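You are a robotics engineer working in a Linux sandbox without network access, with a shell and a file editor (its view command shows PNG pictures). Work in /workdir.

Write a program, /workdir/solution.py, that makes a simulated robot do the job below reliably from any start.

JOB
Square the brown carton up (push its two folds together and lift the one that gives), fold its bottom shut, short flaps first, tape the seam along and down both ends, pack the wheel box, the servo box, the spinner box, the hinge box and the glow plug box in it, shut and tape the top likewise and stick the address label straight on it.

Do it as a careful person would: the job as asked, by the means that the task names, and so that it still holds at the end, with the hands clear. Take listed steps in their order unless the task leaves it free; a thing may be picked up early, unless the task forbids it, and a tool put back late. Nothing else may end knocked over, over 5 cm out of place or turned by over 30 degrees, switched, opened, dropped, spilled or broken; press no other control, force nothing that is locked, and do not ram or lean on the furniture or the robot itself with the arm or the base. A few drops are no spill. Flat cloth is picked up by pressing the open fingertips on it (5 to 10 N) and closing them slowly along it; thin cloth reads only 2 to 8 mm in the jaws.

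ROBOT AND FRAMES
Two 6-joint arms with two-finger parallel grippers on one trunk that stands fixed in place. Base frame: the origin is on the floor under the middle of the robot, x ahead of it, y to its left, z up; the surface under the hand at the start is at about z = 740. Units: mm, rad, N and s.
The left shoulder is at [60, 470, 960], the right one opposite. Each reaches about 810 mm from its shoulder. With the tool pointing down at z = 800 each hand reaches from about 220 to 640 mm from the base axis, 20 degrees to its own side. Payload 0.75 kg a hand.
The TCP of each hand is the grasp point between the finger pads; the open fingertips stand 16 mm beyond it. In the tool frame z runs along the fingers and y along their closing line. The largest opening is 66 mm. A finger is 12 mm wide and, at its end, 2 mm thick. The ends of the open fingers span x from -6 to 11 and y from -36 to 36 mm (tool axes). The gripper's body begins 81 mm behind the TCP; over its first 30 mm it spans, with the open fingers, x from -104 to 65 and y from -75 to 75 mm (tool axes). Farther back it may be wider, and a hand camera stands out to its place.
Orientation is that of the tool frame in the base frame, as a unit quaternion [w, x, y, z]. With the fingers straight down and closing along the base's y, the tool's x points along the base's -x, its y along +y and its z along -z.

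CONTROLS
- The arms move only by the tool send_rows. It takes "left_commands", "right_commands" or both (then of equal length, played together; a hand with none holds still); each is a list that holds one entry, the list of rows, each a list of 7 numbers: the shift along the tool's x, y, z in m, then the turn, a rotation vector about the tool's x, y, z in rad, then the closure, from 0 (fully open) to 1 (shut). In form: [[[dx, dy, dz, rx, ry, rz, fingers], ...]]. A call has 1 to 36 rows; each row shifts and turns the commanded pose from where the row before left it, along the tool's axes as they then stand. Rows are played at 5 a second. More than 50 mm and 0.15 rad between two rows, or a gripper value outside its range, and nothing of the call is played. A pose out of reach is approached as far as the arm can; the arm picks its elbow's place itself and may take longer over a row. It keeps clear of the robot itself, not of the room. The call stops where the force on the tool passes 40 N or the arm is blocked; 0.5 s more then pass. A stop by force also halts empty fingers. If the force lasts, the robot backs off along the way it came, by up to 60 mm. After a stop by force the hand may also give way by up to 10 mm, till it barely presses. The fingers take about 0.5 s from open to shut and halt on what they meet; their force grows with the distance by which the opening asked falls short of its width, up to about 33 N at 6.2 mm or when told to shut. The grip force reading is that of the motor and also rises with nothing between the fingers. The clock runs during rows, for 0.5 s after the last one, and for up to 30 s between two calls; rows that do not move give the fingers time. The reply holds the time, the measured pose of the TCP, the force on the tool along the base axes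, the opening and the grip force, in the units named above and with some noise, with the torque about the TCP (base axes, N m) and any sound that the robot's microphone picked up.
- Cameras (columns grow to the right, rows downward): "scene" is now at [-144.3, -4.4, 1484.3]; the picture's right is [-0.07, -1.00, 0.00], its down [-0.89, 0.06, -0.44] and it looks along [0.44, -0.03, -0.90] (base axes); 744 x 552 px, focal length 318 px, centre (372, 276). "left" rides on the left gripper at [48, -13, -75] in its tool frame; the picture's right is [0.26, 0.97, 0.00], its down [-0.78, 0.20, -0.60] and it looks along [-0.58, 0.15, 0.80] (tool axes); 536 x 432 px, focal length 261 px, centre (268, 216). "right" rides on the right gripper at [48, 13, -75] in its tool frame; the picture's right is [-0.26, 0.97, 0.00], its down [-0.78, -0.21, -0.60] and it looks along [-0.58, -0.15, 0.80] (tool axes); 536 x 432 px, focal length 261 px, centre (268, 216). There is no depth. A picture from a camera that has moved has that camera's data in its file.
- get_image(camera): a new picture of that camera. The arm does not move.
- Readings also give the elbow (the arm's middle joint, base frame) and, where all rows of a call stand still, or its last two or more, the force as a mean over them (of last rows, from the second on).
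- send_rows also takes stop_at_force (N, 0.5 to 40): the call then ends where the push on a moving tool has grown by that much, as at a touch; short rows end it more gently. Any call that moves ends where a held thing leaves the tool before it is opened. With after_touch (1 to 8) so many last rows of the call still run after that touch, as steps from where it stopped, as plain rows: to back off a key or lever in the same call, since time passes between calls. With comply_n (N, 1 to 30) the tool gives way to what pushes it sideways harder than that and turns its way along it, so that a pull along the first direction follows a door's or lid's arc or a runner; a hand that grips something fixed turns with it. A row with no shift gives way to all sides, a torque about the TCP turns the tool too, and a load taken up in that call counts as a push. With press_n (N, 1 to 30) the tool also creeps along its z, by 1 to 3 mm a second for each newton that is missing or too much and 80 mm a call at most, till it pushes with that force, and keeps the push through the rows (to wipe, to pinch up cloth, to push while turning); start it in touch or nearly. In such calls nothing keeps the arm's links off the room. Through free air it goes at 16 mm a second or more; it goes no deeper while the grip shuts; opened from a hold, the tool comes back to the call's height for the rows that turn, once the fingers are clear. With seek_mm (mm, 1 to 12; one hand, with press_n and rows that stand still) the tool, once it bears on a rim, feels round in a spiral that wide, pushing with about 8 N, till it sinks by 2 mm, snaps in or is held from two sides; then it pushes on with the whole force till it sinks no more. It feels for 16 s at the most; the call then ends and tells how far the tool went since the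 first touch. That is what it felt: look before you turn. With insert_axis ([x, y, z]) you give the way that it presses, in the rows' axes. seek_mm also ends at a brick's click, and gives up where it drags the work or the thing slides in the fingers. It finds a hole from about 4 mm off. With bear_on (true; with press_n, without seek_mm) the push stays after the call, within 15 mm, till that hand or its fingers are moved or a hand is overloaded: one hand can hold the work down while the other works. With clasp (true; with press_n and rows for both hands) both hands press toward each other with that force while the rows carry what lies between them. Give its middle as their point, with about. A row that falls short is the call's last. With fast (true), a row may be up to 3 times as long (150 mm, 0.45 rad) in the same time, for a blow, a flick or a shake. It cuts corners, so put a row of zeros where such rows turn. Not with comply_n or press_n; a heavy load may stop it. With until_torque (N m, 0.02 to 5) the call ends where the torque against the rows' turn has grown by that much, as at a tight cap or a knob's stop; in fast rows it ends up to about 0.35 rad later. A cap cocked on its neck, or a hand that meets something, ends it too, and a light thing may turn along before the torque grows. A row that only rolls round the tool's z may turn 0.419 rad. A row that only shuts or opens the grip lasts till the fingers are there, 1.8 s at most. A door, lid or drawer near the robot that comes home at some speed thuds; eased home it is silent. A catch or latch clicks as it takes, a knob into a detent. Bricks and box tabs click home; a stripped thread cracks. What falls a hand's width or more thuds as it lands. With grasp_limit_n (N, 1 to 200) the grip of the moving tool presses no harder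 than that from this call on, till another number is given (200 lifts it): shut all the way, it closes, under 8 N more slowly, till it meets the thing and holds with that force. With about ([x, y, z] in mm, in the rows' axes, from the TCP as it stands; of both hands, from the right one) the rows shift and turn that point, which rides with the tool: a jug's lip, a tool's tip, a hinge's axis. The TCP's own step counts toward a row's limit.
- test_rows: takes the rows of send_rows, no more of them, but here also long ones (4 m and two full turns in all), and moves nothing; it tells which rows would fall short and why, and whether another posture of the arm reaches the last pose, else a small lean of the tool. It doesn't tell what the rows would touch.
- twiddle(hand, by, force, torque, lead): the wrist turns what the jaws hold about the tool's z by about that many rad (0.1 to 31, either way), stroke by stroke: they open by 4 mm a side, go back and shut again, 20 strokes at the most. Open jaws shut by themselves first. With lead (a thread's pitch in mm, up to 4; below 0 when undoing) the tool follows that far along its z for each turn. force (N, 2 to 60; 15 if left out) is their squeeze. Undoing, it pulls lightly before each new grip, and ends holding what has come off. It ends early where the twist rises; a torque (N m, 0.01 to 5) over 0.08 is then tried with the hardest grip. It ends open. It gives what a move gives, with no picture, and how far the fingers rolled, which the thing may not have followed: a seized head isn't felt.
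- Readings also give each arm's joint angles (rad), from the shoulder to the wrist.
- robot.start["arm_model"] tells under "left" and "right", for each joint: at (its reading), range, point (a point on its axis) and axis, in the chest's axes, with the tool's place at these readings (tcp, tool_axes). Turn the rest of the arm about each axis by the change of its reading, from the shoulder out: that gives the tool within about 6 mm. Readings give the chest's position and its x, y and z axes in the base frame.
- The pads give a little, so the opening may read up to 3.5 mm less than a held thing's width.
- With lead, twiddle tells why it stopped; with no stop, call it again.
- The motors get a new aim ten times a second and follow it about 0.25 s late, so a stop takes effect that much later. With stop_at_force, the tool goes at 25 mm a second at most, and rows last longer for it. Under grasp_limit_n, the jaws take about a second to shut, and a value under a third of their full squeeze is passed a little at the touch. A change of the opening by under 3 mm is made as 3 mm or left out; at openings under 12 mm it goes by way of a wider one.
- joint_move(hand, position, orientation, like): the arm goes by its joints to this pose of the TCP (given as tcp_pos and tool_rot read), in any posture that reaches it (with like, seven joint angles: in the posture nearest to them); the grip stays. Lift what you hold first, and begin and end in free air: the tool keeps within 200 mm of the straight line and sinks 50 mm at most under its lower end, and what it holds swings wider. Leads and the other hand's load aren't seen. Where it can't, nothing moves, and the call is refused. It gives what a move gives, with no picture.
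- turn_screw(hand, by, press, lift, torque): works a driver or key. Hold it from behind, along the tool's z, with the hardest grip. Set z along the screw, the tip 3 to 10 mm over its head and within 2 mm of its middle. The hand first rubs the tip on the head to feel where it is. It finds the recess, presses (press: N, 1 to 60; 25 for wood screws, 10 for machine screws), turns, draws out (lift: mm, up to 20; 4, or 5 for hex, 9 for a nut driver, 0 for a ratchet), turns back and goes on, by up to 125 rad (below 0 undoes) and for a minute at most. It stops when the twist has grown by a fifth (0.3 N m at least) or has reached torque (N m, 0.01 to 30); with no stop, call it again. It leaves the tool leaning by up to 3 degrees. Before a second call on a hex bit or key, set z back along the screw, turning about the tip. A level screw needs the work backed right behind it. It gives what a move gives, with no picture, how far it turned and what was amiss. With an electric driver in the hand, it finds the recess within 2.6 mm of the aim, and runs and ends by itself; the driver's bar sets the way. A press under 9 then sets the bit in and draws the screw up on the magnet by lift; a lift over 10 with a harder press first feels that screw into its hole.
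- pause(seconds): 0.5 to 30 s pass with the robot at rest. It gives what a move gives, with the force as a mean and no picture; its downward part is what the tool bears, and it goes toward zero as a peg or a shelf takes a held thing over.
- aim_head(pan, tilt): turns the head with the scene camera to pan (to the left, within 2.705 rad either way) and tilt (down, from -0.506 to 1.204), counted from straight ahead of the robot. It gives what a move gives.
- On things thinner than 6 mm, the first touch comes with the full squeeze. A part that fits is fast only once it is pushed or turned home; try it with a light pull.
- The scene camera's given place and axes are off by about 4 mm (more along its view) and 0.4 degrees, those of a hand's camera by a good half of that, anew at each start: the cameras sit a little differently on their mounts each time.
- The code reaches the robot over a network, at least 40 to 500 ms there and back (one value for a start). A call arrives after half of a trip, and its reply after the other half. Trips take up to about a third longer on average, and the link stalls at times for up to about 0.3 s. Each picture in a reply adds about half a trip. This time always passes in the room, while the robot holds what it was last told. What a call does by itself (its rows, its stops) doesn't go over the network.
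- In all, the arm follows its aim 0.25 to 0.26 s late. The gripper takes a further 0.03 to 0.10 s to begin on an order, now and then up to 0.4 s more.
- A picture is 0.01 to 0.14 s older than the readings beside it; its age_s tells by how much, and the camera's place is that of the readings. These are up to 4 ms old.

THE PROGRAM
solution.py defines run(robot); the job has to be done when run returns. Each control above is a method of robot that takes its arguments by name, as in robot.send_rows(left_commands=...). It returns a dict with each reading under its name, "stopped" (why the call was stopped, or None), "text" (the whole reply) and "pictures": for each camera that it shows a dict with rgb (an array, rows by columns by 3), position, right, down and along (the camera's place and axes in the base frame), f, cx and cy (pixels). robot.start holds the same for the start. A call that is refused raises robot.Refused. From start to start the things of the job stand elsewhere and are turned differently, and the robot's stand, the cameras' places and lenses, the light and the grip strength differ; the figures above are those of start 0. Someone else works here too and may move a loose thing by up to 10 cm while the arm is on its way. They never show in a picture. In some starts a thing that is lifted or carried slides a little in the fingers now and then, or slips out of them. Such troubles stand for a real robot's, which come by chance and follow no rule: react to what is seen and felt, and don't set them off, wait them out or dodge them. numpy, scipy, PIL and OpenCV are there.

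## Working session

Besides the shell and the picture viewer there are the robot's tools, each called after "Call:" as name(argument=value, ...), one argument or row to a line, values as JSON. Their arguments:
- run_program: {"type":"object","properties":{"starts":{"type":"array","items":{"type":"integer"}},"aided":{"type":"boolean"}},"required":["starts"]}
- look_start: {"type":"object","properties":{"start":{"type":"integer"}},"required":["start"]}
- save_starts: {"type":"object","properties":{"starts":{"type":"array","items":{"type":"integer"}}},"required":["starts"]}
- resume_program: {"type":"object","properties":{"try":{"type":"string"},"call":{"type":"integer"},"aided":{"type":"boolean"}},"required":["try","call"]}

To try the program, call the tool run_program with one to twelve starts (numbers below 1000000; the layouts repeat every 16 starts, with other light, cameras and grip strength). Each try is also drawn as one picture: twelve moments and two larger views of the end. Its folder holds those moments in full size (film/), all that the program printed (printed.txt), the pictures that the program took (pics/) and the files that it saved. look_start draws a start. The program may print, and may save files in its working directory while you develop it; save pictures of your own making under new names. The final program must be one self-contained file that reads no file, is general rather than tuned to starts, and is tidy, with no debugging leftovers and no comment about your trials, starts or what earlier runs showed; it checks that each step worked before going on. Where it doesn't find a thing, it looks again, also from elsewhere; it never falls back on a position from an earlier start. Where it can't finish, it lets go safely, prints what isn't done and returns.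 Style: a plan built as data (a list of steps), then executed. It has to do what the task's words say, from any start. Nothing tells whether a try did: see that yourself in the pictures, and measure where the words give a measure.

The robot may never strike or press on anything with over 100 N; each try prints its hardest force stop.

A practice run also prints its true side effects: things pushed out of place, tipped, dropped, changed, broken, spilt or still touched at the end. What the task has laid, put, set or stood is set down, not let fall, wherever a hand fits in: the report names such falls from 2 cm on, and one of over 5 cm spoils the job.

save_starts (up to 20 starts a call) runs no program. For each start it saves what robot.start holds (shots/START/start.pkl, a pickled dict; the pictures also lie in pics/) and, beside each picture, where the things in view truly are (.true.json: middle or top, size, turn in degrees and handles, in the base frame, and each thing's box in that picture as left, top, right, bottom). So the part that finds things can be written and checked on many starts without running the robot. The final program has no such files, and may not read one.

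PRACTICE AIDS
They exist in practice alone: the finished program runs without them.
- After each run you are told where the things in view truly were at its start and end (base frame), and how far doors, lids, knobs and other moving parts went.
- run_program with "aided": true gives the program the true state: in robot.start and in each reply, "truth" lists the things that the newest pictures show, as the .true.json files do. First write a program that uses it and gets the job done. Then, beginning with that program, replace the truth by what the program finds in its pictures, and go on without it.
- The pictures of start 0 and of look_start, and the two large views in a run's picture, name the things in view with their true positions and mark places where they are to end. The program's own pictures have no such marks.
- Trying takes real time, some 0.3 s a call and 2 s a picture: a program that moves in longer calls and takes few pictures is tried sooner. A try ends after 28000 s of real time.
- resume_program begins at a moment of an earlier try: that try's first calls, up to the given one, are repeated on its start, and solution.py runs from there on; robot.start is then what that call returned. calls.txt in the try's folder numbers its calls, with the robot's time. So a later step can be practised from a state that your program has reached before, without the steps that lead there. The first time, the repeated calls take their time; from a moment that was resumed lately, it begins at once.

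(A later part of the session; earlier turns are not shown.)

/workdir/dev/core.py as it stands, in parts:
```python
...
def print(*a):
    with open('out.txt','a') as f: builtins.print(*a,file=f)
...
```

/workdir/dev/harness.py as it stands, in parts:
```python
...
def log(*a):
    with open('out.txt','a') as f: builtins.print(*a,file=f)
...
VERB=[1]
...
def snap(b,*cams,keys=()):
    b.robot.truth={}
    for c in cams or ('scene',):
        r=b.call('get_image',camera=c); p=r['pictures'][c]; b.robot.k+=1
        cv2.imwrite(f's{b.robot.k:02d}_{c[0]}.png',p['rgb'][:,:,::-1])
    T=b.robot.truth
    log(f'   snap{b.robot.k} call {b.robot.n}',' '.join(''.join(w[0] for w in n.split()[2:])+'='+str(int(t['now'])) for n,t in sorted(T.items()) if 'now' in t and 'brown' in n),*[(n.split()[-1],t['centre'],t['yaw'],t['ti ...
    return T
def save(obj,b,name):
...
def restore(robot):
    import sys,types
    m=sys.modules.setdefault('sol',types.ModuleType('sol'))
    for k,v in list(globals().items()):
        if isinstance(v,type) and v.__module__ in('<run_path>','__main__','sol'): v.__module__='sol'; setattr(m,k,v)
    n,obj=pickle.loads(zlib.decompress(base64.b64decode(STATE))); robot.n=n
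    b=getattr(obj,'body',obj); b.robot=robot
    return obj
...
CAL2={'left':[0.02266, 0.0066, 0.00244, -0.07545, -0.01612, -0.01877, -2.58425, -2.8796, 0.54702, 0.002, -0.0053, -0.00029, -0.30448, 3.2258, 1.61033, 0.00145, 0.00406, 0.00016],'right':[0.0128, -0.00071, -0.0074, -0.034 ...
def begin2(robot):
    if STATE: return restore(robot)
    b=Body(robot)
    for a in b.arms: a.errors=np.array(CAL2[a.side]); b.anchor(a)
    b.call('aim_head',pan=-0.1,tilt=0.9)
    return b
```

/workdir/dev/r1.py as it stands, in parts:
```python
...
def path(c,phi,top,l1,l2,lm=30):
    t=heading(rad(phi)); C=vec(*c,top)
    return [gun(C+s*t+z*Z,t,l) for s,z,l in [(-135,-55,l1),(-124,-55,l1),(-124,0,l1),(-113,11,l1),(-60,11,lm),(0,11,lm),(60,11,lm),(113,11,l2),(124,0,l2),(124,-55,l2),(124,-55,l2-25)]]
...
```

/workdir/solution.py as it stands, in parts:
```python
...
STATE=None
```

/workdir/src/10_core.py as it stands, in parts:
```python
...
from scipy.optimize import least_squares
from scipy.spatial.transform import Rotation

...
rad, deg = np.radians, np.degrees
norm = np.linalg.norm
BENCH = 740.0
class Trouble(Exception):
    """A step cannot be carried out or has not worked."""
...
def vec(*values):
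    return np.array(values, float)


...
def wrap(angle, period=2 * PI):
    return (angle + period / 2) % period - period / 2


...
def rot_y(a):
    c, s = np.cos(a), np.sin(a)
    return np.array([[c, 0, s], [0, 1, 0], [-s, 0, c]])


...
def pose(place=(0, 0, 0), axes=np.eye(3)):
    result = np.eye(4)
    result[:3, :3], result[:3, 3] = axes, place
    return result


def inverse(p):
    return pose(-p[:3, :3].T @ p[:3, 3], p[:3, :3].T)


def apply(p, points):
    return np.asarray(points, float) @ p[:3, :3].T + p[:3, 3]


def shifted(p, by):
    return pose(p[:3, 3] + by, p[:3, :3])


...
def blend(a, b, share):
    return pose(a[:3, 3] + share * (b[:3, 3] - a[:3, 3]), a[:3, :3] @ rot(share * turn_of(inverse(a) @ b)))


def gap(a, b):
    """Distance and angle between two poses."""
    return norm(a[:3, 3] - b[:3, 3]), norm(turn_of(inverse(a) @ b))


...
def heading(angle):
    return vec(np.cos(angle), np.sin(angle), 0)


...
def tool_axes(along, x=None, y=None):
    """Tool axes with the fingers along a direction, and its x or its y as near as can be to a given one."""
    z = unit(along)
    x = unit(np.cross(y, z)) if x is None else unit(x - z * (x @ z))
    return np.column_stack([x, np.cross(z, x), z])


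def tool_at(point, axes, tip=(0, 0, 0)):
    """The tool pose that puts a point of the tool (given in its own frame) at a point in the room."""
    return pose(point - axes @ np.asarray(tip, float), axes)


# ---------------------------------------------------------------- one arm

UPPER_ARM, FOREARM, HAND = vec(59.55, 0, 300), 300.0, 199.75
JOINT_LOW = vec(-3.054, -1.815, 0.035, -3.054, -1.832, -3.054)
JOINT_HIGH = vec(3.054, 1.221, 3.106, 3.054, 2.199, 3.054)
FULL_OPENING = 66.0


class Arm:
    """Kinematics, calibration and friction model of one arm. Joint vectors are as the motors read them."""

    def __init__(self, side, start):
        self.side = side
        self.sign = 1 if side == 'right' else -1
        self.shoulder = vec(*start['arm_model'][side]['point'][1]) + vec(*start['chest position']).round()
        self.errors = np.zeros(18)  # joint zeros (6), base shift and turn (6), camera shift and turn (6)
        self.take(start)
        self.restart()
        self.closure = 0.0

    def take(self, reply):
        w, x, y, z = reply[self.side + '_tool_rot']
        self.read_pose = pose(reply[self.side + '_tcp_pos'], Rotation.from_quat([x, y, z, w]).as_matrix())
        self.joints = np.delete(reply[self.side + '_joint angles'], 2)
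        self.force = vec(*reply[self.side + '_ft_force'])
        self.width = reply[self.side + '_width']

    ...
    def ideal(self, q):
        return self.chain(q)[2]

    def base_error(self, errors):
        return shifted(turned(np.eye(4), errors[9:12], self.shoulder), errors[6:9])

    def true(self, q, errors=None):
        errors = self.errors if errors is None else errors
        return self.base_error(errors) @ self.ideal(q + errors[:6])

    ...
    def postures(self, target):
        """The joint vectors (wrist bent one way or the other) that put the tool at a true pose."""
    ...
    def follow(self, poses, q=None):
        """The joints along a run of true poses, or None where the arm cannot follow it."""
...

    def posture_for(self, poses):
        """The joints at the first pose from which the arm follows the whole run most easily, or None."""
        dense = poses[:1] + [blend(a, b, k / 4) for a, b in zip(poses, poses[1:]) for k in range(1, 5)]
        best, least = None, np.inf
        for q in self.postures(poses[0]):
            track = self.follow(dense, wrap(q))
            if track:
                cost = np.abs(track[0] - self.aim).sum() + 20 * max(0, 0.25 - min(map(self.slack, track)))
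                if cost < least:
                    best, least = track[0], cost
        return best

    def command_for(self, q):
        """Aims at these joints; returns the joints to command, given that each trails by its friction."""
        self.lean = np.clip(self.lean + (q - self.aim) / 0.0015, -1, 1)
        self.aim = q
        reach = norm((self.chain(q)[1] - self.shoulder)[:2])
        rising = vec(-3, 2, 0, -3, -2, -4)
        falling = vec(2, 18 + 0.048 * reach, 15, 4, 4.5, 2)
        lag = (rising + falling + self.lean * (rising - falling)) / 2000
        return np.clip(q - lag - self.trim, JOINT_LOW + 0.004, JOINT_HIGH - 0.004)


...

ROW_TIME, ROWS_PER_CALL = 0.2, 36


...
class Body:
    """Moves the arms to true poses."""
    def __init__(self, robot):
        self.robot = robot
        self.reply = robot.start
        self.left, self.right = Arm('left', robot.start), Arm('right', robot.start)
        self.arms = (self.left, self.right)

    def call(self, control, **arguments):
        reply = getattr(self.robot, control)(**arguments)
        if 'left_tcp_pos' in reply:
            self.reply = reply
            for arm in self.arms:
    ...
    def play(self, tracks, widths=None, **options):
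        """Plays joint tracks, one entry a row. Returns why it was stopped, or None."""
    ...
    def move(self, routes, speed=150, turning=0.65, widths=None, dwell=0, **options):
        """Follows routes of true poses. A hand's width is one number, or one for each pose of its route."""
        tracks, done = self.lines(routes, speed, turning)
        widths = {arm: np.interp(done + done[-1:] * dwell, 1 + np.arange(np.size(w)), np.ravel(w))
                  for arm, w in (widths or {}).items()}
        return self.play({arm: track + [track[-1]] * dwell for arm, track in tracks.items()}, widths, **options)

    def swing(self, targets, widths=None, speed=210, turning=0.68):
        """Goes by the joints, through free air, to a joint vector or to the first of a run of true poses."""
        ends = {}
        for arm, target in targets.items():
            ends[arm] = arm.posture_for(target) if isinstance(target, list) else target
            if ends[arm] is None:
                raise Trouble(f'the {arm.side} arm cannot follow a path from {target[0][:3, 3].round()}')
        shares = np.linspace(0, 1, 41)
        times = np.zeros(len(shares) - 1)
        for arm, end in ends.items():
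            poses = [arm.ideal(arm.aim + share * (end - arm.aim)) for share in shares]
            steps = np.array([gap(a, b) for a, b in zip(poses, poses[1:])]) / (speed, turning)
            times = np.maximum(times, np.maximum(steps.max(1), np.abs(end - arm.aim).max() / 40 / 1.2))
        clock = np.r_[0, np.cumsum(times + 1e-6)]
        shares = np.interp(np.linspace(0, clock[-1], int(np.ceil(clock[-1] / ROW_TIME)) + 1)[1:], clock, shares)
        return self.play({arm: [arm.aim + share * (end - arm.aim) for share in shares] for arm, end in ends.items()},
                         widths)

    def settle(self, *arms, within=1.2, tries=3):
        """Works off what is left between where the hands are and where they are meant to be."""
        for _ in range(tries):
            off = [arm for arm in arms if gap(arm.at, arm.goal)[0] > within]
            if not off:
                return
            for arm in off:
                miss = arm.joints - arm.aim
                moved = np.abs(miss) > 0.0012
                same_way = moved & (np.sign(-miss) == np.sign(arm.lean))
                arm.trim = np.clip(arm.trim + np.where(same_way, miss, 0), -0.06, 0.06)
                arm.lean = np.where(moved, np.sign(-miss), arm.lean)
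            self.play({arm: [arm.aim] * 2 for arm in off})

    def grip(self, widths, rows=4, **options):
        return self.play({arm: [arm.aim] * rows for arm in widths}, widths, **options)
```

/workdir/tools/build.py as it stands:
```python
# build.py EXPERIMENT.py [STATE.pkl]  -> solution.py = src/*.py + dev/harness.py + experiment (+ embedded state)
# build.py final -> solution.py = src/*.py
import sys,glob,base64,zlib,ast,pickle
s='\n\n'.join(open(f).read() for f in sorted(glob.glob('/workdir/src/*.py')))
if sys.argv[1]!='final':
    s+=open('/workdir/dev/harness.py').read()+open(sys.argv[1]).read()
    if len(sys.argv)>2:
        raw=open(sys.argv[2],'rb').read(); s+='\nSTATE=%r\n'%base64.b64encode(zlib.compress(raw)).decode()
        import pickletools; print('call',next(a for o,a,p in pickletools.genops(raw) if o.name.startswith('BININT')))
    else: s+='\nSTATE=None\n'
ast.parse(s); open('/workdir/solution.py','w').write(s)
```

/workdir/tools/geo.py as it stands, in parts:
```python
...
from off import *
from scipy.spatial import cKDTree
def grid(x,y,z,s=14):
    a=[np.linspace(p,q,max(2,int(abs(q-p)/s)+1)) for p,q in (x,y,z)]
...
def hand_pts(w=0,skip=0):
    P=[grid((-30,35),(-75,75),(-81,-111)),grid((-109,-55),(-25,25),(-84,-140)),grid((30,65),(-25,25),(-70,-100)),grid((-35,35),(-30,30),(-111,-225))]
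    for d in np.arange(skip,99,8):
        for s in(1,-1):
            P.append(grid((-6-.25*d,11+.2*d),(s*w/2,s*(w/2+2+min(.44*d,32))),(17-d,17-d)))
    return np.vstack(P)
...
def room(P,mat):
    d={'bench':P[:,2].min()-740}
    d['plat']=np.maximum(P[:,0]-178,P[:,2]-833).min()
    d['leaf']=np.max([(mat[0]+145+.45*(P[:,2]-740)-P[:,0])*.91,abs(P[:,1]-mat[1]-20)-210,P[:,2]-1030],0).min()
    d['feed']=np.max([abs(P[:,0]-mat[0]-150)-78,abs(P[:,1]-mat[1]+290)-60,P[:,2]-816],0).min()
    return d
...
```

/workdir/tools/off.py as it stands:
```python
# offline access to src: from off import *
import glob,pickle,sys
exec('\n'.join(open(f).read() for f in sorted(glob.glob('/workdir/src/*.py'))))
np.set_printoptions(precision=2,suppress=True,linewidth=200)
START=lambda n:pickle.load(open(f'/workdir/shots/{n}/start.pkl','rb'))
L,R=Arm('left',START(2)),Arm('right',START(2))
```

View /workdir/v/a.png

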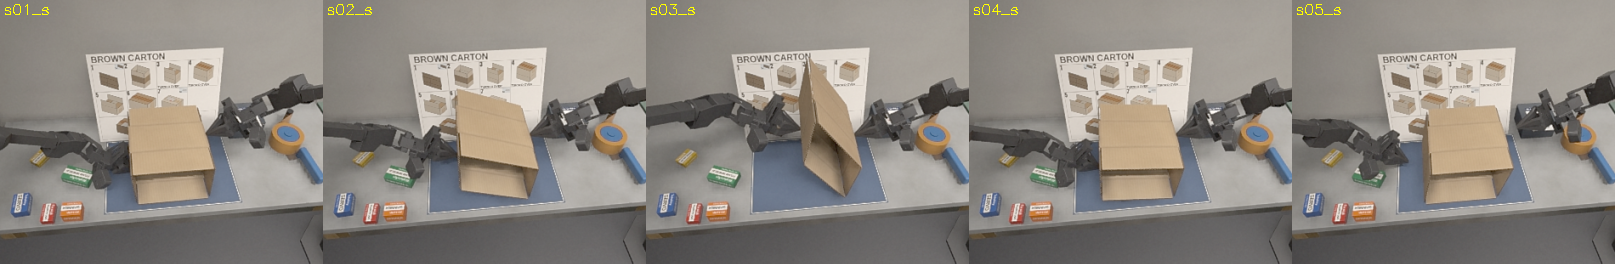

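```bash
cd /workdir && grep snap runs/018_start2/out.txt | cut -c1-150; tail -12 runs/018_start2/out.txt | cut -c1-150; cat runs/018_start2/calls.txt | cut -c1-80 | tail -22
```

```text
   snap1 call 15 btf=0 bw=164 fbf=0 lbf=0 ltf=0 lw=15 rbf=0 rw=15 ('carton', [430.0, -13.0, 742.0], -91.0, 0)
   snap2 call 17 bbf=0 btf=0 bw=107 fbf=0 lbf=0 ltf=0 lw=73 rbf=0 rw=73 ('carton', [424.0, -9.0, 742.0], -91.0, 0)
   snap3 call 19 bbf=0 btf=0 bw=89 fbf=0 lbf=0 ltf=0 lw=90 rbf=0 rw=90 ('carton', [421.0, -9.0, 763.0], -91.0, 11)
   snap5 call 21 bbf=0 btf=0 bw=89 fbf=0 lbf=0 ltf=0 lw=90 rbf=0 rtf=0 rw=90 ('carton', [421.0, -9.0, 763.0], -91.0, 11)
   snap6 call 23 bbf=0 btf=0 bw=78 lbf=0 ltf=0 lw=101 rbf=0 rtf=0 rw=101 ('carton', [421.0, -13.0, 777.0], -91.0, 19)
   snap7 call 25 btf=0 bw=62 lbf=0 ltf=0 lw=117 rbf=0 rtf=0 rw=117 ('carton', [420.0, -25.0, 797.0], -90.0, 30)
   snap8 call 27 btf=0 bw=45 lbf=0 ltf=0 lw=134 rbf=0 rtf=0 rw=134 ('carton', [419.0, -64.0, 801.0], -91.0, 32)
   snap10 call 29 btf=0 bw=45 lbf=0 ltf=0 lw=134 rbf=0 rtf=0 rw=134 ('carton', [419.0, -64.0, 801.0], -91.0, 32)
   snap11 call 31 bbf=0 btf=0 bw=78 lbf=0 ltf=0 lw=101 rbf=0 rtf=0 rw=101 ('carton', [419.0, -45.0, 742.0], -91.0, 0)
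   snap12 call 33 bbf=0 btf=0 bw=78 lbf=0 ltf=0 lw=101 rbf=0 rtf=0 rw=101 ('carton', [417.0, -47.0, 742.0], -90.0, 0)
   snap13 call 35 bbf=0 btf=0 bw=79 lbf=0 ltf=0 lw=100 rbf=0 rtf=0 rw=100 ('carton', [417.0, -81.0, 744.0], -90.0, 1)
   snap14 call 37 bbf=0 btf=0 bw=79 lbf=0 ltf=0 lw=100 rbf=0 rtf=0 rw=100 ('carton', [416.0, -82.0, 744.0], -91.0, 1)
   snap8 call 27 btf=0 bw=45 lbf=0 ltf=0 lw=134 rbf=0 rtf=0 rw=134 ('carton', [419.0, -64.0, 801.0], -91.0, 32)
   snap10 call 29 btf=0 bw=45 lbf=0 ltf=0 lw=134 rbf=0 rtf=0 rw=134 ('carton', [419.0, -64.0, 801.0], -91.0, 32)
 30    34s l goal [420. 112. 777.] err [-0.2 -1.1 -1.3] 0.2 F [-6.2  4.1  3.1] w 0.0 g 25.5 
 30    34s r goal [ 420. -135.  905.] err [ 0.4  0.  -1.2] 0.4 F [-2.6 -2.2 -0.5] w 0.0 g 30.2 
   snap11 call 31 bbf=0 btf=0 bw=78 lbf=0 ltf=0 lw=101 rbf=0 rtf=0 rw=101 ('carton', [419.0, -45.0, 742.0], -91.0, 0)
 32    36s l goal [420. 112. 756.] err [ 1.7 -1.3  0.2] 0.2 F [-5.4  3.6  2.3] w 0.0 g 25.9 
 32    36s r goal [ 420. -138.  905.] err [ 0.2 -0.2 -0.6] 0.3 F [-0.8 -0.4 -3.8] w 0.0 g 29.7 
   snap12 call 33 bbf=0 btf=0 bw=78 lbf=0 ltf=0 lw=101 rbf=0 rtf=0 rw=101 ('carton', [417.0, -47.0, 742.0], -90.0, 0)
 34    37s l goal [420. 125. 756.] err [-1.4 -1.3 -2.3] 0.5 F [ 6.6 -3.5 -5.2] w 0.0 g 25.6 
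 34    37s r goal [ 420. -171.  911.] err [-0.2  0.1 -2.6] 0.2 F [ 6.7  4.1 -2.7] w 0.0 g 30.1 
   snap13 call 35 bbf=0 btf=0 bw=79 lbf=0 ltf=0 lw=100 rbf=0 rtf=0 rw=100 ('carton', [417.0, -81.0, 744.0], -90.0, 1)
   snap14 call 37 bbf=0 btf=0 bw=79 lbf=0 ltf=0 lw=100 rbf=0 rtf=0 rw=100 ('carton', [416.0, -82.0, 744.0], -91.0, 1)
16 20.6 s send_rows
17 20.9 s get_image
18 22.6 s send_rows
19 22.8 s get_image
20 23.2 s get_image
21 23.6 s get_image
22 25.1 s send_rows
23 25.4 s get_image
24 27.2 s send_rows
25 27.4 s get_image
26 29.3 s send_rows
27 29.5 s get_image
28 29.9 s get_image
29 30.3 s get_image
30 34.0 s send_rows
31 34.2 s get_image
32 35.6 s send_rows
33 35.9 s get_image
34 37.3 s send_rows
35 37.6 s get_image
36 43.5 s pause
37 43.7 s get_image
```

```bash
cd /workdir
cat > dev/r3.py <<'E'
import sys; sys.path.insert(0,'/workdir/tools')
from geo import *
H=hand_pts(36)
for arm in (R,L):
 for mat in [(365,-185),(365,-35),(415,-85),(465,-185),(515,-135),(515,15)]:
  out=[]
  for t in (12,20,28):
   for az in (-45,-30,-15,0,15,30,45):
    for FL in(1,-1):
        grasp=lambda t:tool_axes(rot_y(rad(t))@heading(rad(az)),y=rot_y(rad(t))@Z*FL)
        p=vec(mat[0]+10-108,mat[1]+10,892); xc=np.clip(400,mat[0]-85,mat[0]+10); yc=np.clip(mat[1],-150,-60)
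        G=pose(p,grasp(t)); end=pose((xc+77,yc,974),grasp(90))
        way=[pose(p+(-10,0,40),grasp(t+8)),pose(vec(p[0]+30,yc,1015),grasp(45)),shifted(end,25*Z)]
        P=[shifted(G,-40*G[:3,2]),G]+way+[end]
        q=arm.posture_for(P)
        if q is None: continue
        tr=arm.follow([P[0]]+[blend(a,b,k/6) for a,b in zip(P,P[1:]) for k in range(1,7)],q)
        if tr is None: continue
        cl=min(room(apply(g,H),mat)['plat'] for g in P[:2])
        out.append((round(min(min(map(arm.slack,tr)),.3),2),t,az,FL,round(cl),round(min(abs(q[4]) for q in tr),2),round(max(q[2] for q in tr),2)))
  print(arm.side,mat,[tuple(map(float,o)) for o in sorted([o for o in out if o[4]>8],key=lambda o:(-o[0],o[1],abs(o[2])))[:4]])
E
python3 dev/r3.py
```

```text
right (365, -185) [(0.3, 20.0, 0.0, -1.0, 16.0, 1.08, 2.32), (0.3, 20.0, 15.0, -1.0, 12.0, 0.75, 2.55), (0.3, 20.0, 30.0, -1.0, 9.0, 0.39, 2.75), (0.3, 28.0, 0.0, -1.0, 31.0, 1.07, 2.31)]
right (365, -35) [(0.3, 20.0, 15.0, -1.0, 12.0, 0.85, 1.97), (0.3, 20.0, 30.0, -1.0, 9.0, 0.48, 2.2), (0.3, 20.0, 45.0, 1.0, 9.0, 0.12, 2.38), (0.3, 28.0, 15.0, -1.0, 25.0, 0.85, 1.96)]
right (415, -85) [(0.3, 12.0, 15.0, -1.0, 10.0, 0.75, 2.17), (0.3, 12.0, 30.0, -1.0, 10.0, 0.38, 2.37), (0.3, 12.0, 45.0, 1.0, 11.0, 0.04, 2.5), (0.3, 20.0, 15.0, -1.0, 22.0, 0.75, 2.16)]
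right (465, -185) [(0.3, 12.0, 0.0, -1.0, 26.0, 0.91, 2.29), (0.3, 12.0, 15.0, -1.0, 23.0, 0.56, 2.5), (0.3, 12.0, 30.0, -1.0, 31.0, 0.17, 2.65), (0.3, 12.0, 45.0, -1.0, 48.0, 0.25, 2.69)]
right (515, -135) [(0.3, 12.0, 15.0, -1.0, 65.0, 0.51, 2.25), (0.3, 12.0, 30.0, -1.0, 65.0, 0.14, 2.4), (0.3, 12.0, 45.0, -1.0, 65.0, 0.28, 2.44), (0.3, 20.0, 15.0, -1.0, 69.0, 0.51, 2.24)]
right (515, 15) [(0.3, 12.0, 30.0, -1.0, 65.0, 0.3, 1.87), (0.3, 12.0, 45.0, -1.0, 65.0, 0.11, 1.99), (0.3, 20.0, 30.0, -1.0, 76.0, 0.3, 1.86), (0.3, 20.0, 45.0, -1.0, 84.0, 0.1, 1.98)]
left (365, -185) []
left (365, -35) [(0.3, 20.0, -45.0, 1.0, 9.0, 0.26, 2.19), (0.3, 28.0, -45.0, 1.0, 15.0, 0.26, 2.18)]
left (415, -85) []
left (465, -185) []
left (515, -135) []
left (515, 15) []
```

```bash
cd /workdir && python3 - <<'E'
s=open('src/10_core.py').read()
old=s[s.index("    def posture_for(self, poses):"):s.index("    def command_for")]
new='''    def rate(self, poses):
        """How awkward a run of true poses is for the arm, and the joints from which it goes best (or None)."""
        dense = poses[:1] + [blend(a, b, k / 4) for a, b in zip(poses, poses[1:]) for k in range(1, 5)]
        best, least = None, np.inf
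        for q in self.postures(poses[0]):
            track = self.follow(dense, wrap(q))
            if track:
                travel = np.abs(np.diff([self.aim] + track, axis=0)).sum()
                cost = travel + 40 * max(0, 0.25 - min(map(self.slack, track)))
                if cost < least:
                    best, least = track[0], cost
        return least, best

    def posture_for(self, poses):
        return self.rate(poses)[1]

    def easiest(self, runs):
        """Of several runs of true poses, the one that suits the arm best."""
        costs = [self.rate(poses)[0] for poses in runs]
        if min(costs) == np.inf:
            raise Trouble(f'the {self.side} arm cannot follow a path from {runs[0][0][:3, 3].round()}')
        return runs[int(np.argmin(costs))]

'''
open('src/10_core.py','w').write(s.replace(old,new))
E
cat > dev/e14.py <<'E'
def parts(T):
    for n,t in T.items():
        if n.startswith('brown') and 'inside' not in n: log('      ',n[13:] or 'front',t['centre'],t.get('yaw'),t.get('tilt'),t.get('now',''))
def experiment(robot):
    b=begin2(robot); L,R=b.arms
    c=vec(333,-100,893)
    def run(az,FL,t=20):
        grasp=lambda t:tool_axes(rot_y(rad(t))@heading(rad(az)),y=rot_y(rad(t))@Z*FL)
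        p=c+vec(-37.5+16,10,0)
        G=pose(p,grasp(t)); end=pose((400+77,-100,974),grasp(90))
        return [shifted(G,-50*G[:3,2]),G,pose(p+(-10,0,45),grasp(t+8)),pose(vec(p[0]+30,-100,1015),grasp(45)),shifted(end,25*Z),end]
    P=R.easiest([run(az,FL) for az in (15,25) for FL in (1,-1)])
    b.move({R:shifted(R.goal,vec(-110,-40,40))})
    b.swing({R:P},widths={R:40})
    b.move({R:P[1]},speed=80); b.grip({R:0}); snap(b)
    b.move({R:P[2:5]}); snap(b)
    b.move({R:P[5]},speed=50); snap(b)
    b.grip({R:30}); b.move({R:shifted(P[5],-60*P[5][:3,2])}); parts(snap(b))
    save(b,b,'stand')
E
python3 tools/build.py dev/e14.py runs/032_start2/state_tube.pkl && python3 tools/dry.py | tail -8
```

```text
call 19
  10s 37 r[ 266. -103.  910.] 
  11s 4 r[311. -90. 893.] 
  13s 4 r[311. -90. 893.] 
  16s 11 r[ 477. -100.  999.] 
  17s 3 r[ 477. -100.  974.] 
  18s 4 r[ 477. -100.  974.] 
  20s 2 r[ 477. -116. 1032.] 
save stand
```

Call:
resume_program(
  try="032_start2",
  call=19,
  aided=true,
)

```text
start 2: the program ran to its end; ended at 57 s after 13 calls; force stops 0; side effects: none; picture: runs/033_start2/film.png
truly, at the start (base frame, mm): brown carton middle [420.0, -10.0, 742.0], turned -90.0 degrees; wheel box middle [407.0, 209.0, 753.0], turned 68.0 degrees; brown carton inside top [375.0, -10.0, 818.0], turned -90.0 degrees; servo box middle [318.0, 365.0, 755.0], turned -176.0 degrees; spinner box middle [278.0, 212.0, 760.0], turned 89.0 degrees; hinge box middle [498.0, 342.0, 750.0], turned -34.0 degrees; glow plug box middle [283.0, 283.0, 751.0], turned 179.0 degrees; address label middle [555.0, -375.0, 815.0], turned -90.0 degrees; brown carton front bottom flap middle [331.0, -10.0, 742.0], turned to 0.0 degrees (shut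 90.0, open 0.0); brown carton left bottom flap middle [335.0, 25.0, 748.0], turned to 0.0 degrees (shut 90.0, open 0.0); brown carton back bottom flap middle [331.0, -160.0, 751.0], turned to 0.0 degrees (shut 90.0, open 0.0); brown carton left wall middle [420.0, 25.0, 748.0], turned to 2.0 degrees (shut 90.0, open 0.0); brown carton back wall middle [420.0, -160.0, 751.0], turned to 178.0 degrees (shut 90.0, open 0.0); brown carton left top flap middle [505.0, 25.0, 748.0], turned to 0.0 degrees (shut 90.0, open 0.0); brown carton front top flap middle [509.0, -10.0, 742.0], turned to 0.0 degrees (shut 90.0, open 0.0); brown carton back top flap middle [509.0, -160.0, 751.0], turned to 0.0 degrees (shut 90.0, open 0.0)
truly, at the end (base frame, mm): brown carton middle [387.0, -62.0, 742.0], turned -113.0 degrees; wheel box middle [407.0, 212.0, 753.0], turned 68.0 degrees; servo box middle [318.0, 365.0, 755.0], turned -176.0 degrees; spinner box middle [278.0, 212.0, 760.0], turned 89.0 degrees; hinge box middle [498.0, 342.0, 750.0], turned -34.0 degrees; glow plug box middle [283.0, 283.0, 751.0], turned 179.0 degrees; address label middle [555.0, -375.0, 815.0], turned -90.0 degrees; brown carton left wall middle [425.0, 28.0, 818.0], turned to 79.3 degrees (shut 90.0, open 0.0); brown carton left bottom flap middle [347.0, 61.0, 818.0], turned to 1.0 degrees (shut 90.0, open 0.0); brown carton left top flap middle [503.0, -5.0, 818.0], turned to -0.0 degrees (shut 90.0, open 0.0); brown carton back top flap middle [457.0, -122.0, 893.0], turned to 0.0 degrees (shut 90.0, open 0.0); brown carton back wall middle [376.0, -87.0, 893.0], turned to 100.7 degrees (shut 90.0, open 0.0); brown carton front bottom flap middle [305.0, -27.0, 742.0], turned to 0.3 degrees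 (shut 90.0, open 0.0); brown carton back bottom flap middle [294.0, -52.0, 893.0], turned to -0.8 degrees (shut 90.0, open 0.0); brown carton front top flap middle [468.0, -97.0, 742.0], turned to 1.1 degrees (shut 90.0, open 0.0); brown carton right top flap middle [415.0, -211.0, 817.0], turned to -0.0 degrees (shut 90.0, open 0.0)
truly, parts that move: brown carton front bottom flap turns from 90 (shut) to 0 (open) degrees: 0 at the start, 0 to 0.3 on the way, 0.3 at the end; brown carton left bottom flap turns from 90 (shut) to 0 (open) degrees: 0 at the start, 0 to 4.4 on the way, 1 at the end; brown carton back bottom flap turns from 90 (shut) to 0 (open) degrees: 0 at the start, -0.8 to 0 on the way, -0.8 at the end; brown carton left wall turns from 90 (shut) to 0 (open) degrees: 2 at the start, 2 to 135 on the way, 79.3 at the end; brown carton back wall turns from 90 (shut) to 0 (open) degrees: 178 at the start, 45 to 178 on the way, 100.7 at the end; brown carton left top flap turns from 90 (shut) to 0 (open) degrees: 0 at the start, 0 to 0 on the way, -0 at the end; brown carton front top flap turns from 90 (shut) to 0 (open) degrees: 0 at the start, 0 to 1.1 on the way, 1.1 at the end; brown carton back top flap turns from 90 (shut) to 0 (open) degrees: 0 at the start, 0 to 0 on the way, 0 at the end
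```

```bash
cd /workdir && tools/show 180,60,560,420 4 0.9 | cut -c1-170
```

```text
 20 35s r goal [ 306. -295. 972.] err [-0.1 0.5 0.2] 1.0 F [ 5.3 1.8 -2.3] w 0.0 g 26.0 
 22 44s r goal [ 266. -103. 910.] err [-0.9 1.5 0.4] 0.8 F [-1.6 -5.3 2.2] w 40.0 g 0.4 
 23 46s r goal [311. -90. 893.] err [-0.8 -2.4 -2.1] 1.2 F [ -5.1 -10.7 4.5] w 40.0 g 0.0 
 24 47s r goal [311. -90. 893.] err [-0.3 -0.4 -1.3] 0.7 F [-3.8 -7.9 1.9] w 0.0 g 25.5 
 snap1 call 25 bbf=0 bw=61 fbf=0 lbf=3 ltf=0 lw=118 rbf=1 rw=118 ('carton', [383.0, -69.0, 748.0], -113.0, 3)
 26 51s r goal [ 477. -100. 999.] err [-0.1 1.8 -2.8] 0.4 F [-9. -6.5 -4.1] w 0.0 g 25.9 
 snap2 call 27 bbf=0 btf=0 bw=100 fbf=0 ftf=1 lbf=1 ltf=0 lw=79 ('carton', [387.0, -62.0, 742.0], -113.0, 0)
 28 53s r goal [ 477. -100. 974.] err [ 0.3 0.2 -2.2] 0.1 F [6.8 5.2 0.6] w 0.0 g 25.7 
 snap3 call 29 btf=0 bw=100 fbf=0 lbf=1 ltf=0 lw=79 rtf=0 ('carton', [387.0, -62.0, 742.0], -113.0, 0)
 30 55s r goal [ 477. -100. 974.] err [ 0.3 -0. -1.3] 0.1 F [-4.6 -3.7 -1.1] w 30.0 g 0.1 
 31 57s r goal [ 477. -116. 1032.] err [-1.8 0.5 0.4] 0.4 F [-1.2 -1.5 -3.4] w 30.0 g 0.0 
 snap4 call 32 bbf=0 btf=0 bw=100 fbf=0 ftf=1 lbf=1 ltf=0 lw=79 ('carton', [387.0, -62.0, 742.0], -113.0, 0)
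 front [387.0, -62.0, 742.0] -113.0 0 
 left wall [425.0, 28.0, 818.0] None None 79.3
 left bottom flap [347.0, 61.0, 818.0] None None 1.0
 left top flap [503.0, -5.0, 818.0] None None -0.0
 back top flap [457.0, -122.0, 893.0] None None 0.0
 back wall [376.0, -87.0, 893.0] None None 100.7
 front bottom flap [305.0, -27.0, 742.0] None None 0.3
 back bottom flap [294.0, -52.0, 893.0] None None -0.8
 front top flap [468.0, -97.0, 742.0] None None 1.1
== saved stand at call 32 t 56.6
```

View /workdir/v/a.png

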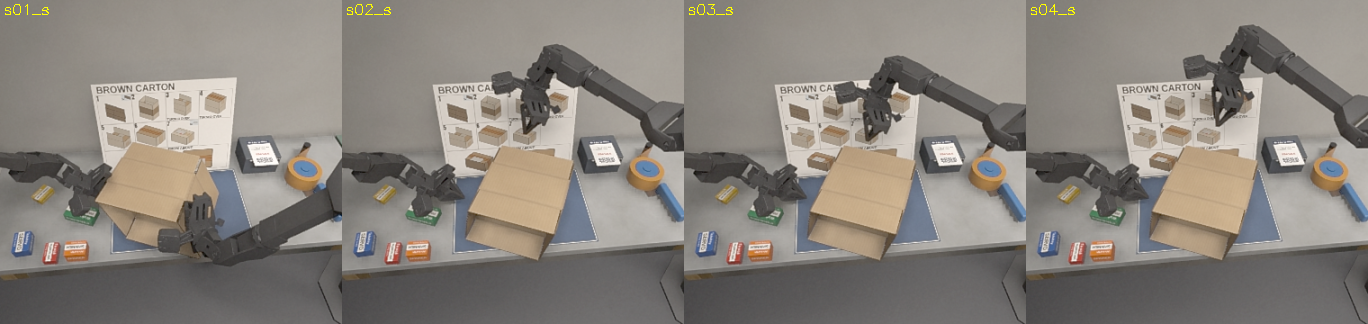

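```bash
cd /workdir && python3 - <<'E'
s=open('src/10_core.py').read()

# room model
s=s.replace('''# ---------------------------------------------------------------- one arm
''','''def spins(angles, axis):
    """Rotation matrices about one base axis, for an array of angles."""
    i, j = (axis + 1) % 3, (axis + 2) % 3
    m = np.zeros(angles.shape + (3, 3))
    m[..., axis, axis], m[..., i, i], m[..., j, j] = 1, np.cos(angles), np.cos(angles)
    m[..., j, i], m[..., i, j] = np.sin(angles), -np.sin(angles)
    return m


def box_distance(frame, half, points):
    """Signed distance of points from a box."""
    beyond = np.abs(apply(inverse(frame), points)) - half
    return norm(np.maximum(beyond, 0), axis=-1) + np.minimum(beyond.max(-1), 0)


# ---------------------------------------------------------------- one arm
''')
s=s.replace('''FULL_OPENING = 66.0
''','''FULL_OPENING = 66.0


def hand_balls(width):
    """Balls (x, y, z, radius in the tool frame) that cover a hand."""
    fingers = [(2, side * (width / 2 + out), z, radius) for side in (1, -1)
               for out, z, radius in ((1, 11, 9), (5, -8, 14), (10, -33, 20), (14, -61, 27))]
    rail = [(x, y, -96, 25) for x in (-12, 17) for y in (-57, -19, 19, 57)]
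    cameras = [(-82, 0, -112, 40), (-45, 0, -120, 26), (48, 0, -85, 28)]
    return np.array(fingers + rail + cameras + [(0, 0, z, 42) for z in (-135, -170, -200)], float)
''')
s=s.replace('''        self.closure = 0.0

''','''        self.closure = 0.0
        self.load = np.zeros((0, 4))  # balls that cover what the hand carries

''',1)
s=s.replace('''    def base_error(self, errors):''','''    def balls(self, q):
        """Centres and radii of balls that cover the arm and its load, for an array of joint vectors."""
        q, s = q + self.errors[:6], self.sign
        upper = spins(s * q[..., 0], 2) @ spins(q[..., 1], 1)
        fore = upper @ spins(q[..., 2], 1)
        axes = fore @ spins(s * q[..., 3], 2) @ spins(q[..., 4], 1) @ spins(s * q[..., 5], 2)
        elbow = (self.shoulder + upper @ UPPER_ARM)[..., None, :]
        links = elbow + np.linspace(0, FOREARM, 6)[:, None] * fore[..., None, :, 2]
        hand = np.vstack([hand_balls(self.width), self.load])
        held = links[..., -1:, :] + (hand[:, :3] + HAND * Z) @ np.swapaxes(axes, -1, -2)
        return np.concatenate([links, held], -2), np.r_[[40] * 6, hand[:, 3]]

    def base_error(self, errors):''')
s=s.replace('''        self.arms = (self.left, self.right)

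''','''        self.arms = (self.left, self.right)
        self.obstacles = {'bench and low things': (pose((400, 0, 0)), vec(900, 1500, BENCH + 50)),
                          'own stand': (pose((-122, 0, 0)), vec(300, 900, 833)),
                          'own head': (pose((-190, 0, 1100)), vec(130, 150, 500))}

''',1)
old=s[s.index("    def swing(self"):s.index("    def settle(self")]
new='''    def clearance(self, arm, q, others):
        """How near the arm comes to the obstacles and to the other arm's postures, for an array of joint vectors."""
        centres, radii = arm.balls(q)
        nearest = np.min([box_distance(*box, centres) for box in self.obstacles.values()], axis=0)
        other = self.left if arm is self.right else self.right
        far_centres, far_radii = other.balls(np.array(others))
        spans, which = cKDTree(far_centres.reshape(-1, 3)).query(centres, distance_upper_bound=150)
        nearest = np.minimum(nearest, spans - np.take(far_radii, which, mode='wrap'))
        return (nearest - radii).min(-1)

    def detour(self, arm, end, others):
        """A short, smooth curve of joint vectors to the end that keeps clear of everything known."""
        s = np.linspace(0, 1, 41)[:, None]
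        straight = arm.aim + s * (end - arm.aim)
        bumps = np.hstack([3 * s * (1 - s) ** 2, 3 * s ** 2 * (1 - s)])
        ends = self.clearance(arm, straight[[0, -1]], others)
        wanted = np.minimum(MARGIN, np.minimum(ends[0] + 150 * s, ends[1] + 150 * (1 - s))).ravel()

        def judge(bends):
            curves = straight + bumps @ bends
            short = np.maximum(0, wanted - self.clearance(arm, curves, others))
            beyond = np.maximum(0, np.maximum(JOINT_LOW + 0.02 - curves, curves - JOINT_HIGH + 0.02))
            length = norm(np.diff(curves, axis=1) * (2, 2, 1.5, 1, 1, 1), axis=2).sum(1)
            return length + 0.03 * short.sum(1) + 0.1 * short.max(1) + 50 * beyond.sum((1, 2)), short.max(1)

        dice = np.random.default_rng(0)
        best = np.zeros((2, 6))
        for spread in (0.5, 0.9, 1.3):
            if judge(best[None])[1][0] < 6:
                return straight + bumps @ best
            middle, scatter = np.tile(vec(0, -0.3, -0.1, 0, 0, 0), (2, 1)), np.full((2, 6), spread)
            for _ in range(12):
                bends = np.concatenate([[best], middle + scatter * dice.normal(size=(47, 2, 6))])
                elite = bends[np.argsort(judge(bends)[0])[:8]]
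                best, middle, scatter = elite[0], elite.mean(0), 0.5 * scatter + 0.5 * elite.std(0)
        if judge(best[None])[1][0] > MARGIN - 4:
            raise Trouble(f'the {arm.side} arm finds no free way to {arm.true(end)[:3, 3].round()}')
        return straight + bumps @ best

    def swing(self, targets, widths=None, speed=220, turning=0.7):
        """Goes through free air to a joint vector, or to the first of a run of true poses."""
        ends = {}
        for arm, target in targets.items():
            ends[arm] = arm.posture_for(target) if isinstance(target, list) else target
            if ends[arm] is None:
                raise Trouble(f'the {arm.side} arm cannot follow a path from {target[0][:3, 3].round()}')
        tracks = {}
        for arm, end in ends.items():
            other = self.left if arm is self.right else self.right
            curve = self.detour(arm, end, tracks.get(other, [other.aim, ends.get(other, other.aim)]))
            poses = [arm.ideal(q) for q in curve]
            steps = np.array([gap(a, b) for a, b in zip(poses, poses[1:])]) / (speed, turning)
            times = np.maximum(steps.max(1), np.abs(np.diff(curve, axis=0)).max(1) / (1.7 * turning))
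            clock = np.r_[0, np.cumsum(times + 1e-6)]
            ticks = np.linspace(0, clock[-1], int(np.ceil(clock[-1] / ROW_TIME)) + 1)[1:]
            tracks[arm] = list(np.column_stack([np.interp(ticks, clock, joint) for joint in curve.T]))
        return self.play(tracks, widths)

'''
s=s.replace(old,new)
s=s.replace("ROW_TIME, ROWS_PER_CALL = 0.2, 36","ROW_TIME, ROWS_PER_CALL = 0.2, 36\nMARGIN = 25.0")
s=s.replace("from scipy.spatial.transform","from scipy.spatial import cKDTree\nfrom scipy.spatial.transform")
open('src/10_core.py','w').write(s)

h=open('dev/harness.py').read()
h=h.replace('''def begin2(robot):
    if STATE: return restore(robot)
    b=Body(robot)
''','''def furnish(b,mat=(415,-85)):
    fresh=Body(b.robot).obstacles; b.obstacles={**getattr(b,'obstacles',{}),**fresh}
    for a in b.arms:
        if not hasattr(a,'load'): a.load=np.zeros((0,4))
    b.obstacles['leaflet']=(pose((mat[0]+145,mat[1]+20,740),rot_y(.42))@pose((40,0,150)),vec(40,210,160))
    b.obstacles['feeder']=(pose((mat[0]+150,mat[1]-290,777)),vec(78,60,39))
    return b
def begin2(robot):
    if STATE: return furnish(restore(robot))
    b=furnish(Body(robot))
''')
open('dev/harness.py','w').write(h)
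e=open('dev/e14.py').read()
e=e.replace("    b.move({R:shifted(R.goal,vec(-110,-40,40))})\n","    b.obstacles['carton']=(pose((422,-86,817)),vec(126,126,78))\n    import time; t0=time.time()\n")
e=e.replace("    b.move({R:P[1]},speed=80)","    log('plan',time.time()-t0)\n    b.move({R:P[1]},speed=80)")
open('dev/e14.py','w').write(e)
E
python3 tools/build.py dev/e14.py runs/032_start2/state_tube.pkl && python3 tools/dry.py | tail -9
```

```text
call 19
   8s 37 r[ 266. -103.  910.] 
plan 0.5352389812469482
  10s 4 r[311. -90. 893.] 
  11s 4 r[311. -90. 893.] 
  14s 11 r[ 477. -100.  999.] 
  15s 3 r[ 477. -100.  974.] 
  17s 4 r[ 477. -100.  974.] 
  18s 2 r[ 477. -116. 1032.] 
save stand
```

Call:
resume_program(
  try="032_start2",
  call=19,
  aided=true,
)

```text
start 2: the program ran to its end; ended at 56 s after 12 calls; force stops 0; side effects: none; picture: runs/034_start2/film.png
truly, at the start (base frame, mm): brown carton middle [420.0, -10.0, 742.0], turned -90.0 degrees; wheel box middle [407.0, 209.0, 753.0], turned 68.0 degrees; brown carton inside top [375.0, -10.0, 818.0], turned -90.0 degrees; servo box middle [318.0, 365.0, 755.0], turned -176.0 degrees; spinner box middle [278.0, 212.0, 760.0], turned 89.0 degrees; hinge box middle [498.0, 342.0, 750.0], turned -34.0 degrees; glow plug box middle [283.0, 283.0, 751.0], turned 179.0 degrees; address label middle [555.0, -375.0, 815.0], turned -90.0 degrees; brown carton front bottom flap middle [331.0, -10.0, 742.0], turned to 0.0 degrees (shut 90.0, open 0.0); brown carton left bottom flap middle [335.0, 25.0, 748.0], turned to 0.0 degrees (shut 90.0, open 0.0); brown carton back bottom flap middle [331.0, -160.0, 751.0], turned to 0.0 degrees (shut 90.0, open 0.0); brown carton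 left wall middle [420.0, 25.0, 748.0], turned to 2.0 degrees (shut 90.0, open 0.0); brown carton back wall middle [420.0, -160.0, 751.0], turned to 178.0 degrees (shut 90.0, open 0.0); brown carton left top flap middle [505.0, 25.0, 748.0], turned to 0.0 degrees (shut 90.0, open 0.0); brown carton front top flap middle [509.0, -10.0, 742.0], turned to 0.0 degrees (shut 90.0, open 0.0); brown carton back top flap middle [509.0, -160.0, 751.0], turned to 0.0 degrees (shut 90.0, open 0.0)
truly, at the end (base frame, mm): brown carton middle [332.0, -62.0, 866.0], turned -90.0 degrees; wheel box middle [407.0, 212.0, 753.0], turned 68.0 degrees; brown carton inside top [409.0, -62.0, 911.0], turned -90.0 degrees; servo box middle [318.0, 365.0, 755.0], turned -176.0 degrees; spinner box middle [278.0, 212.0, 760.0], turned 89.0 degrees; hinge box middle [498.0, 342.0, 750.0], turned -34.0 degrees; glow plug box middle [283.0, 283.0, 751.0], turned 179.0 degrees; address label middle [555.0, -375.0, 815.0], turned -90.0 degrees; brown carton left top flap middle [405.0, 25.0, 782.0], turned to -0.7 degrees (shut 90.0, open 0.0); brown carton back bottom flap middle [477.0, -112.0, 955.0], turned to 0.3 degrees (shut 90.0, open 0.0); brown carton left wall middle [405.0, 24.0, 866.0], turned to 70.1 degrees (shut 90.0, open 0.0); brown carton right bottom flap middle [404.0, -199.0, 951.0], turned to -0.0 degrees (shut 90.0, open 0.0); brown carton left bottom flap middle [405.0, 24.0, 951.0], turned to 0.0 degrees (shut 90.0, open 0.0); brown carton back wall middle [477.0, -112.0, 866.0], turned to 109.9 degrees (shut 90.0, open 0.0); brown carton front bottom flap middle [332.0, -62.0, 955.0], turned to 0.3 degrees (shut 90.0, open 0.0); brown carton front top flap middle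 [332.0, -62.0, 778.0], turned to 0.3 degrees (shut 90.0, open 0.0)
truly, parts that move: brown carton front bottom flap turns from 90 (shut) to 0 (open) degrees: 0 at the start, 0 to 0.3 on the way, 0.3 at the end; brown carton left bottom flap turns from 90 (shut) to 0 (open) degrees: 0 at the start, 0 to 0 on the way, 0 at the end; brown carton back bottom flap turns from 90 (shut) to 0 (open) degrees: 0 at the start, -4 to 0.3 on the way, 0.3 at the end; brown carton left wall turns from 90 (shut) to 0 (open) degrees: 2 at the start, 2 to 80 on the way, 70.1 at the end; brown carton back wall turns from 90 (shut) to 0 (open) degrees: 178 at the start, 100 to 178 on the way, 109.9 at the end; brown carton left top flap turns from 90 (shut) to 0 (open) degrees: 0 at the start, -0.7 to 0 on the way, -0.7 at the end; brown carton front top flap turns from 90 (shut) to 0 (open) degrees: 0 at the start, 0 to 0.3 on the way, 0.3 at the end; brown carton back top flap turns from 90 (shut) to 0 (open) degrees: 0 at the start, 0 to 0 on the way, 0 at the end
```

```bash
cd /workdir && tools/show 180,60,560,420 4 0.9 | cut -c1-170
```

```text
 21 43s r goal [ 266. -103. 910.] err [-0.7 1.1 2.1] 0.4 F [0.2 0.8 1.9] w 40.0 g 0.1 
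plan 13.703907251358032
 22 44s r goal [311. -90. 893.] err [-2.3 2.2 0.3] 0.2 F [-1.8 -5.1 2. ] w 40.0 g 0.0 
 23 46s r goal [311. -90. 893.] err [0.1 6.3 7.2] 1.7 F [-3.1 -3.5 10.3] w 7.6 g 33.1 
 snap1 call 24 bbf=-4 btf=0 bw=100 fbf=0 lbf=0 ltf=0 lw=80 rbf=0 rw=80 ('carton', [423.0, -71.0, 742.0], -90.0, 0)
 25 50s r goal [ 477. -100. 999.] err [-0.1 2.1 -3.5] 0.6 F [-10.1 -6.9 -4.5] w 2.5 g 32.8 
 snap2 call 26 bbf=-1 bw=109 fbf=0 lbf=0 ltf=0 lw=70 rbf=0 rw=70 ('carton', [335.0, -60.0, 875.0], -90.0, 88)
 27 52s r goal [ 477. -100. 974.] err [0.6 0.7 6.5] 0.6 F [7.8 5.2 6.1] w 2.5 g 32.8 
 snap3 call 28 bbf=0 bw=109 fbf=0 lbf=0 ltf=0 lw=70 rbf=0 rw=70 ('carton', [332.0, -62.0, 867.0], -90.0, 90)
 29 54s r goal [ 477. -100. 974.] err [0.5 0.7 6.8] 0.6 F [-2.6 -2.1 -1.2] w 30.5 g 0.0 
 30 56s r goal [ 477. -116. 1032.] err [0.2 2.1 0.8] 0.2 F [-0.5 -0.7 -4.4] w 30.5 g 0.1 
 snap4 call 31 bbf=0 bw=109 fbf=0 ftf=0 lbf=0 ltf=0 lw=70 rbf=0 ('carton', [332.0, -62.0, 866.0], -90.0, 90)
 front [332.0, -62.0, 866.0] -90.0 90 
 left top flap [405.0, 25.0, 782.0] None None -0.7
 back bottom flap [477.0, -112.0, 955.0] None None 0.3
 left wall [405.0, 24.0, 866.0] None None 70.1
 right bottom flap [404.0, -199.0, 951.0] None None -0.0
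 left bottom flap [405.0, 24.0, 951.0] None None 0.0
 back wall [477.0, -112.0, 866.0] None None 109.9
 front bottom flap [332.0, -62.0, 955.0] None None 0.3
 front top flap [332.0, -62.0, 778.0] None None 0.3
== saved stand at call 31 t 55.7
```

View /workdir/v/a.png

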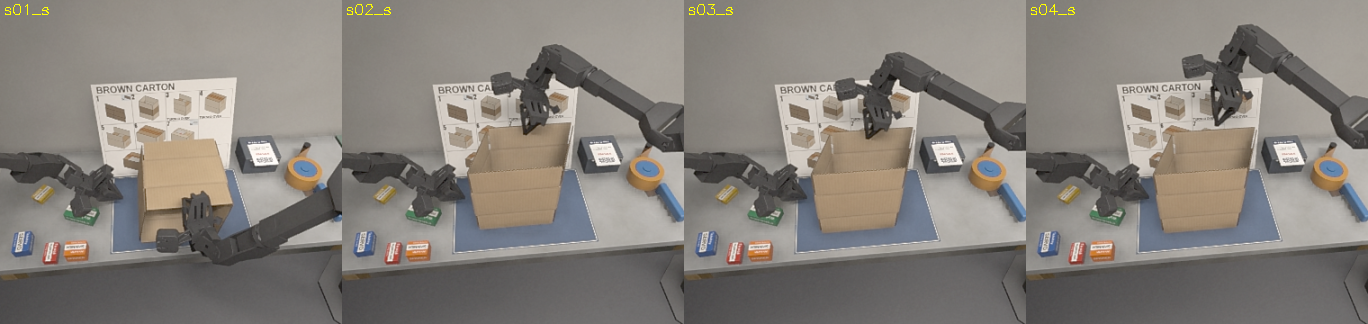

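```bash
cd /workdir
cat > dev/e14.py <<'E'
def parts(T):
    for n,t in T.items():
        if n.startswith('brown') and 'inside' not in n: log('      ',n[13:] or 'front',t['centre'],t.get('now',''))
def experiment(robot):
    b=begin2(robot); L,R=b.arms; VERB[0]=0
    c=vec(333,-100,893)
    def run(az,FL,t0=15):
        grasp=lambda t:tool_axes(rot_y(rad(t))@heading(rad(az)),y=rot_y(rad(t))@Z*FL)
        p=c+vec(-37.5+16,10,0)
        G=pose(p,grasp(t0)); end=vec(400+77,-100)
        def at(t,lift):
            u=1-np.cos(rad(t)); xy=p[:2]+(end-p[:2])*u+(150*np.sin(rad(min(t,t0)))*(1-u),0)*np.ones(2)
            return pose((*xy,740+lift+236*np.sin(rad(t))+153*np.cos(rad(t))),grasp(max(t,t0)))
        return [shifted(G,-50*G[:3,2]),G]+[at(t,10) for t in (t0,30,45,60,75,90)]+[at(90,0)]
    P=R.easiest([run(az,FL) for az in (15,25) for FL in (1,-1)])
    b.obstacles['carton']=(pose((422,-86,817)),vec(126,126,78))
    b.swing({R:P},widths={R:40})
    b.move({R:P[1]},speed=80); b.grip({R:0})
    b.move({R:P[2:-1]}); b.move({R:P[-1]},speed=50)
    b.grip({R:30}); b.move({R:shifted(P[-1],-60*P[-1][:3,2])}); T=snap(b,'scene'); parts(T)
    b.obstacles['carton']=(pose((402,-100,866)),vec(80,126,126))
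    cen=vec(402,-95,913); 
    if T:
        l,r=(vec(*T[f'brown carton {s} bottom flap']['centre']) for s in('left','right')); cen=(l+r)/2; cen[2]=913
    def tip(arm,al,r,t,flip,off=0):
        out=-arm.sign*Y; a=rad(al); along=-out*np.sin(rad(t))-Z*np.cos(rad(t))
        d=Z*np.cos(a)-out*np.sin(a); n=out*np.cos(a)+Z*np.sin(a)
        corner=np.interp(t+al,(80,100),(1,-1))
        ax=tool_axes(along,x=-flip*out)
        return tool_at(cen+110*out+r*d+(3.5+off)*n,ax,(2.5+8.5*corner*flip,0,17))
    keys=[(0,45,35,25),(0,45,35,0),(30,40,35,0),(60,35,30,0),(90,32,25,0),(115,30,20,0),(140,30,18,0)]
    P={a:a.easiest([[shifted(tip(a,*keys[0][:3],f,25),20*Z)]+[tip(a,al,r,t,f,o) for al,r,t,o in keys] for f in(1,-1)]) for a in b.arms}
    b.swing(P,widths={L:0,R:0}); b.move({a:P[a][1] for a in b.arms}); b.settle(L,R,tries=1); snap(b)
    save(b,b,'stand'); VERB[0]=1
    b.move({a:P[a][2:5] for a in b.arms},speed=40); snap(b)
    b.move({a:P[a][5:6] for a in b.arms},speed=40); snap(b)
    b.move({a:P[a][6:] for a in b.arms},speed=40); snap(b)
    VERB[0]=0
    b.move({a:[P[a][5],shifted(P[a][5],vec(0,-a.sign*30,100))] for a in b.arms},speed=80); parts(snap(b))
    save(b,b,'short')
E
python3 tools/build.py dev/e14.py runs/032_start2/state_tube.pkl && python3 tools/dry.py | tail -16
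```

```text
call 19
   8s 36 r[ 265. -103.  906.] {'rplat': 17.96}
   9s 4 r[312. -90. 893.] {'rplat': 14.51}
  11s 4 r[312. -90. 893.] {'rplat': 15.14}
  14s 13 r[ 477. -100.  986.] 
  15s 1 r[ 477. -100.  976.] 
  17s 4 r[ 477. -100.  976.] 
  18s 2 r[ 477. -116. 1034.] 
  21s 12 l[402.  62. 986.] r[ 402. -248.  988.] 
  22s 1 l[402.  62. 966.] r[ 402. -248.  968.] 
save stand
  24s 10 l[402.  -3. 947.] r[ 402. -183.  950.] 
  26s 3 l[402. -15. 934.] r[ 402. -170.  937.] 
  27s 4 l[402.  -7. 910.] r[ 402. -178.  912.] 
  30s 9 l[ 402.   15. 1034.] r[ 402. -200. 1037.] 
save short
```

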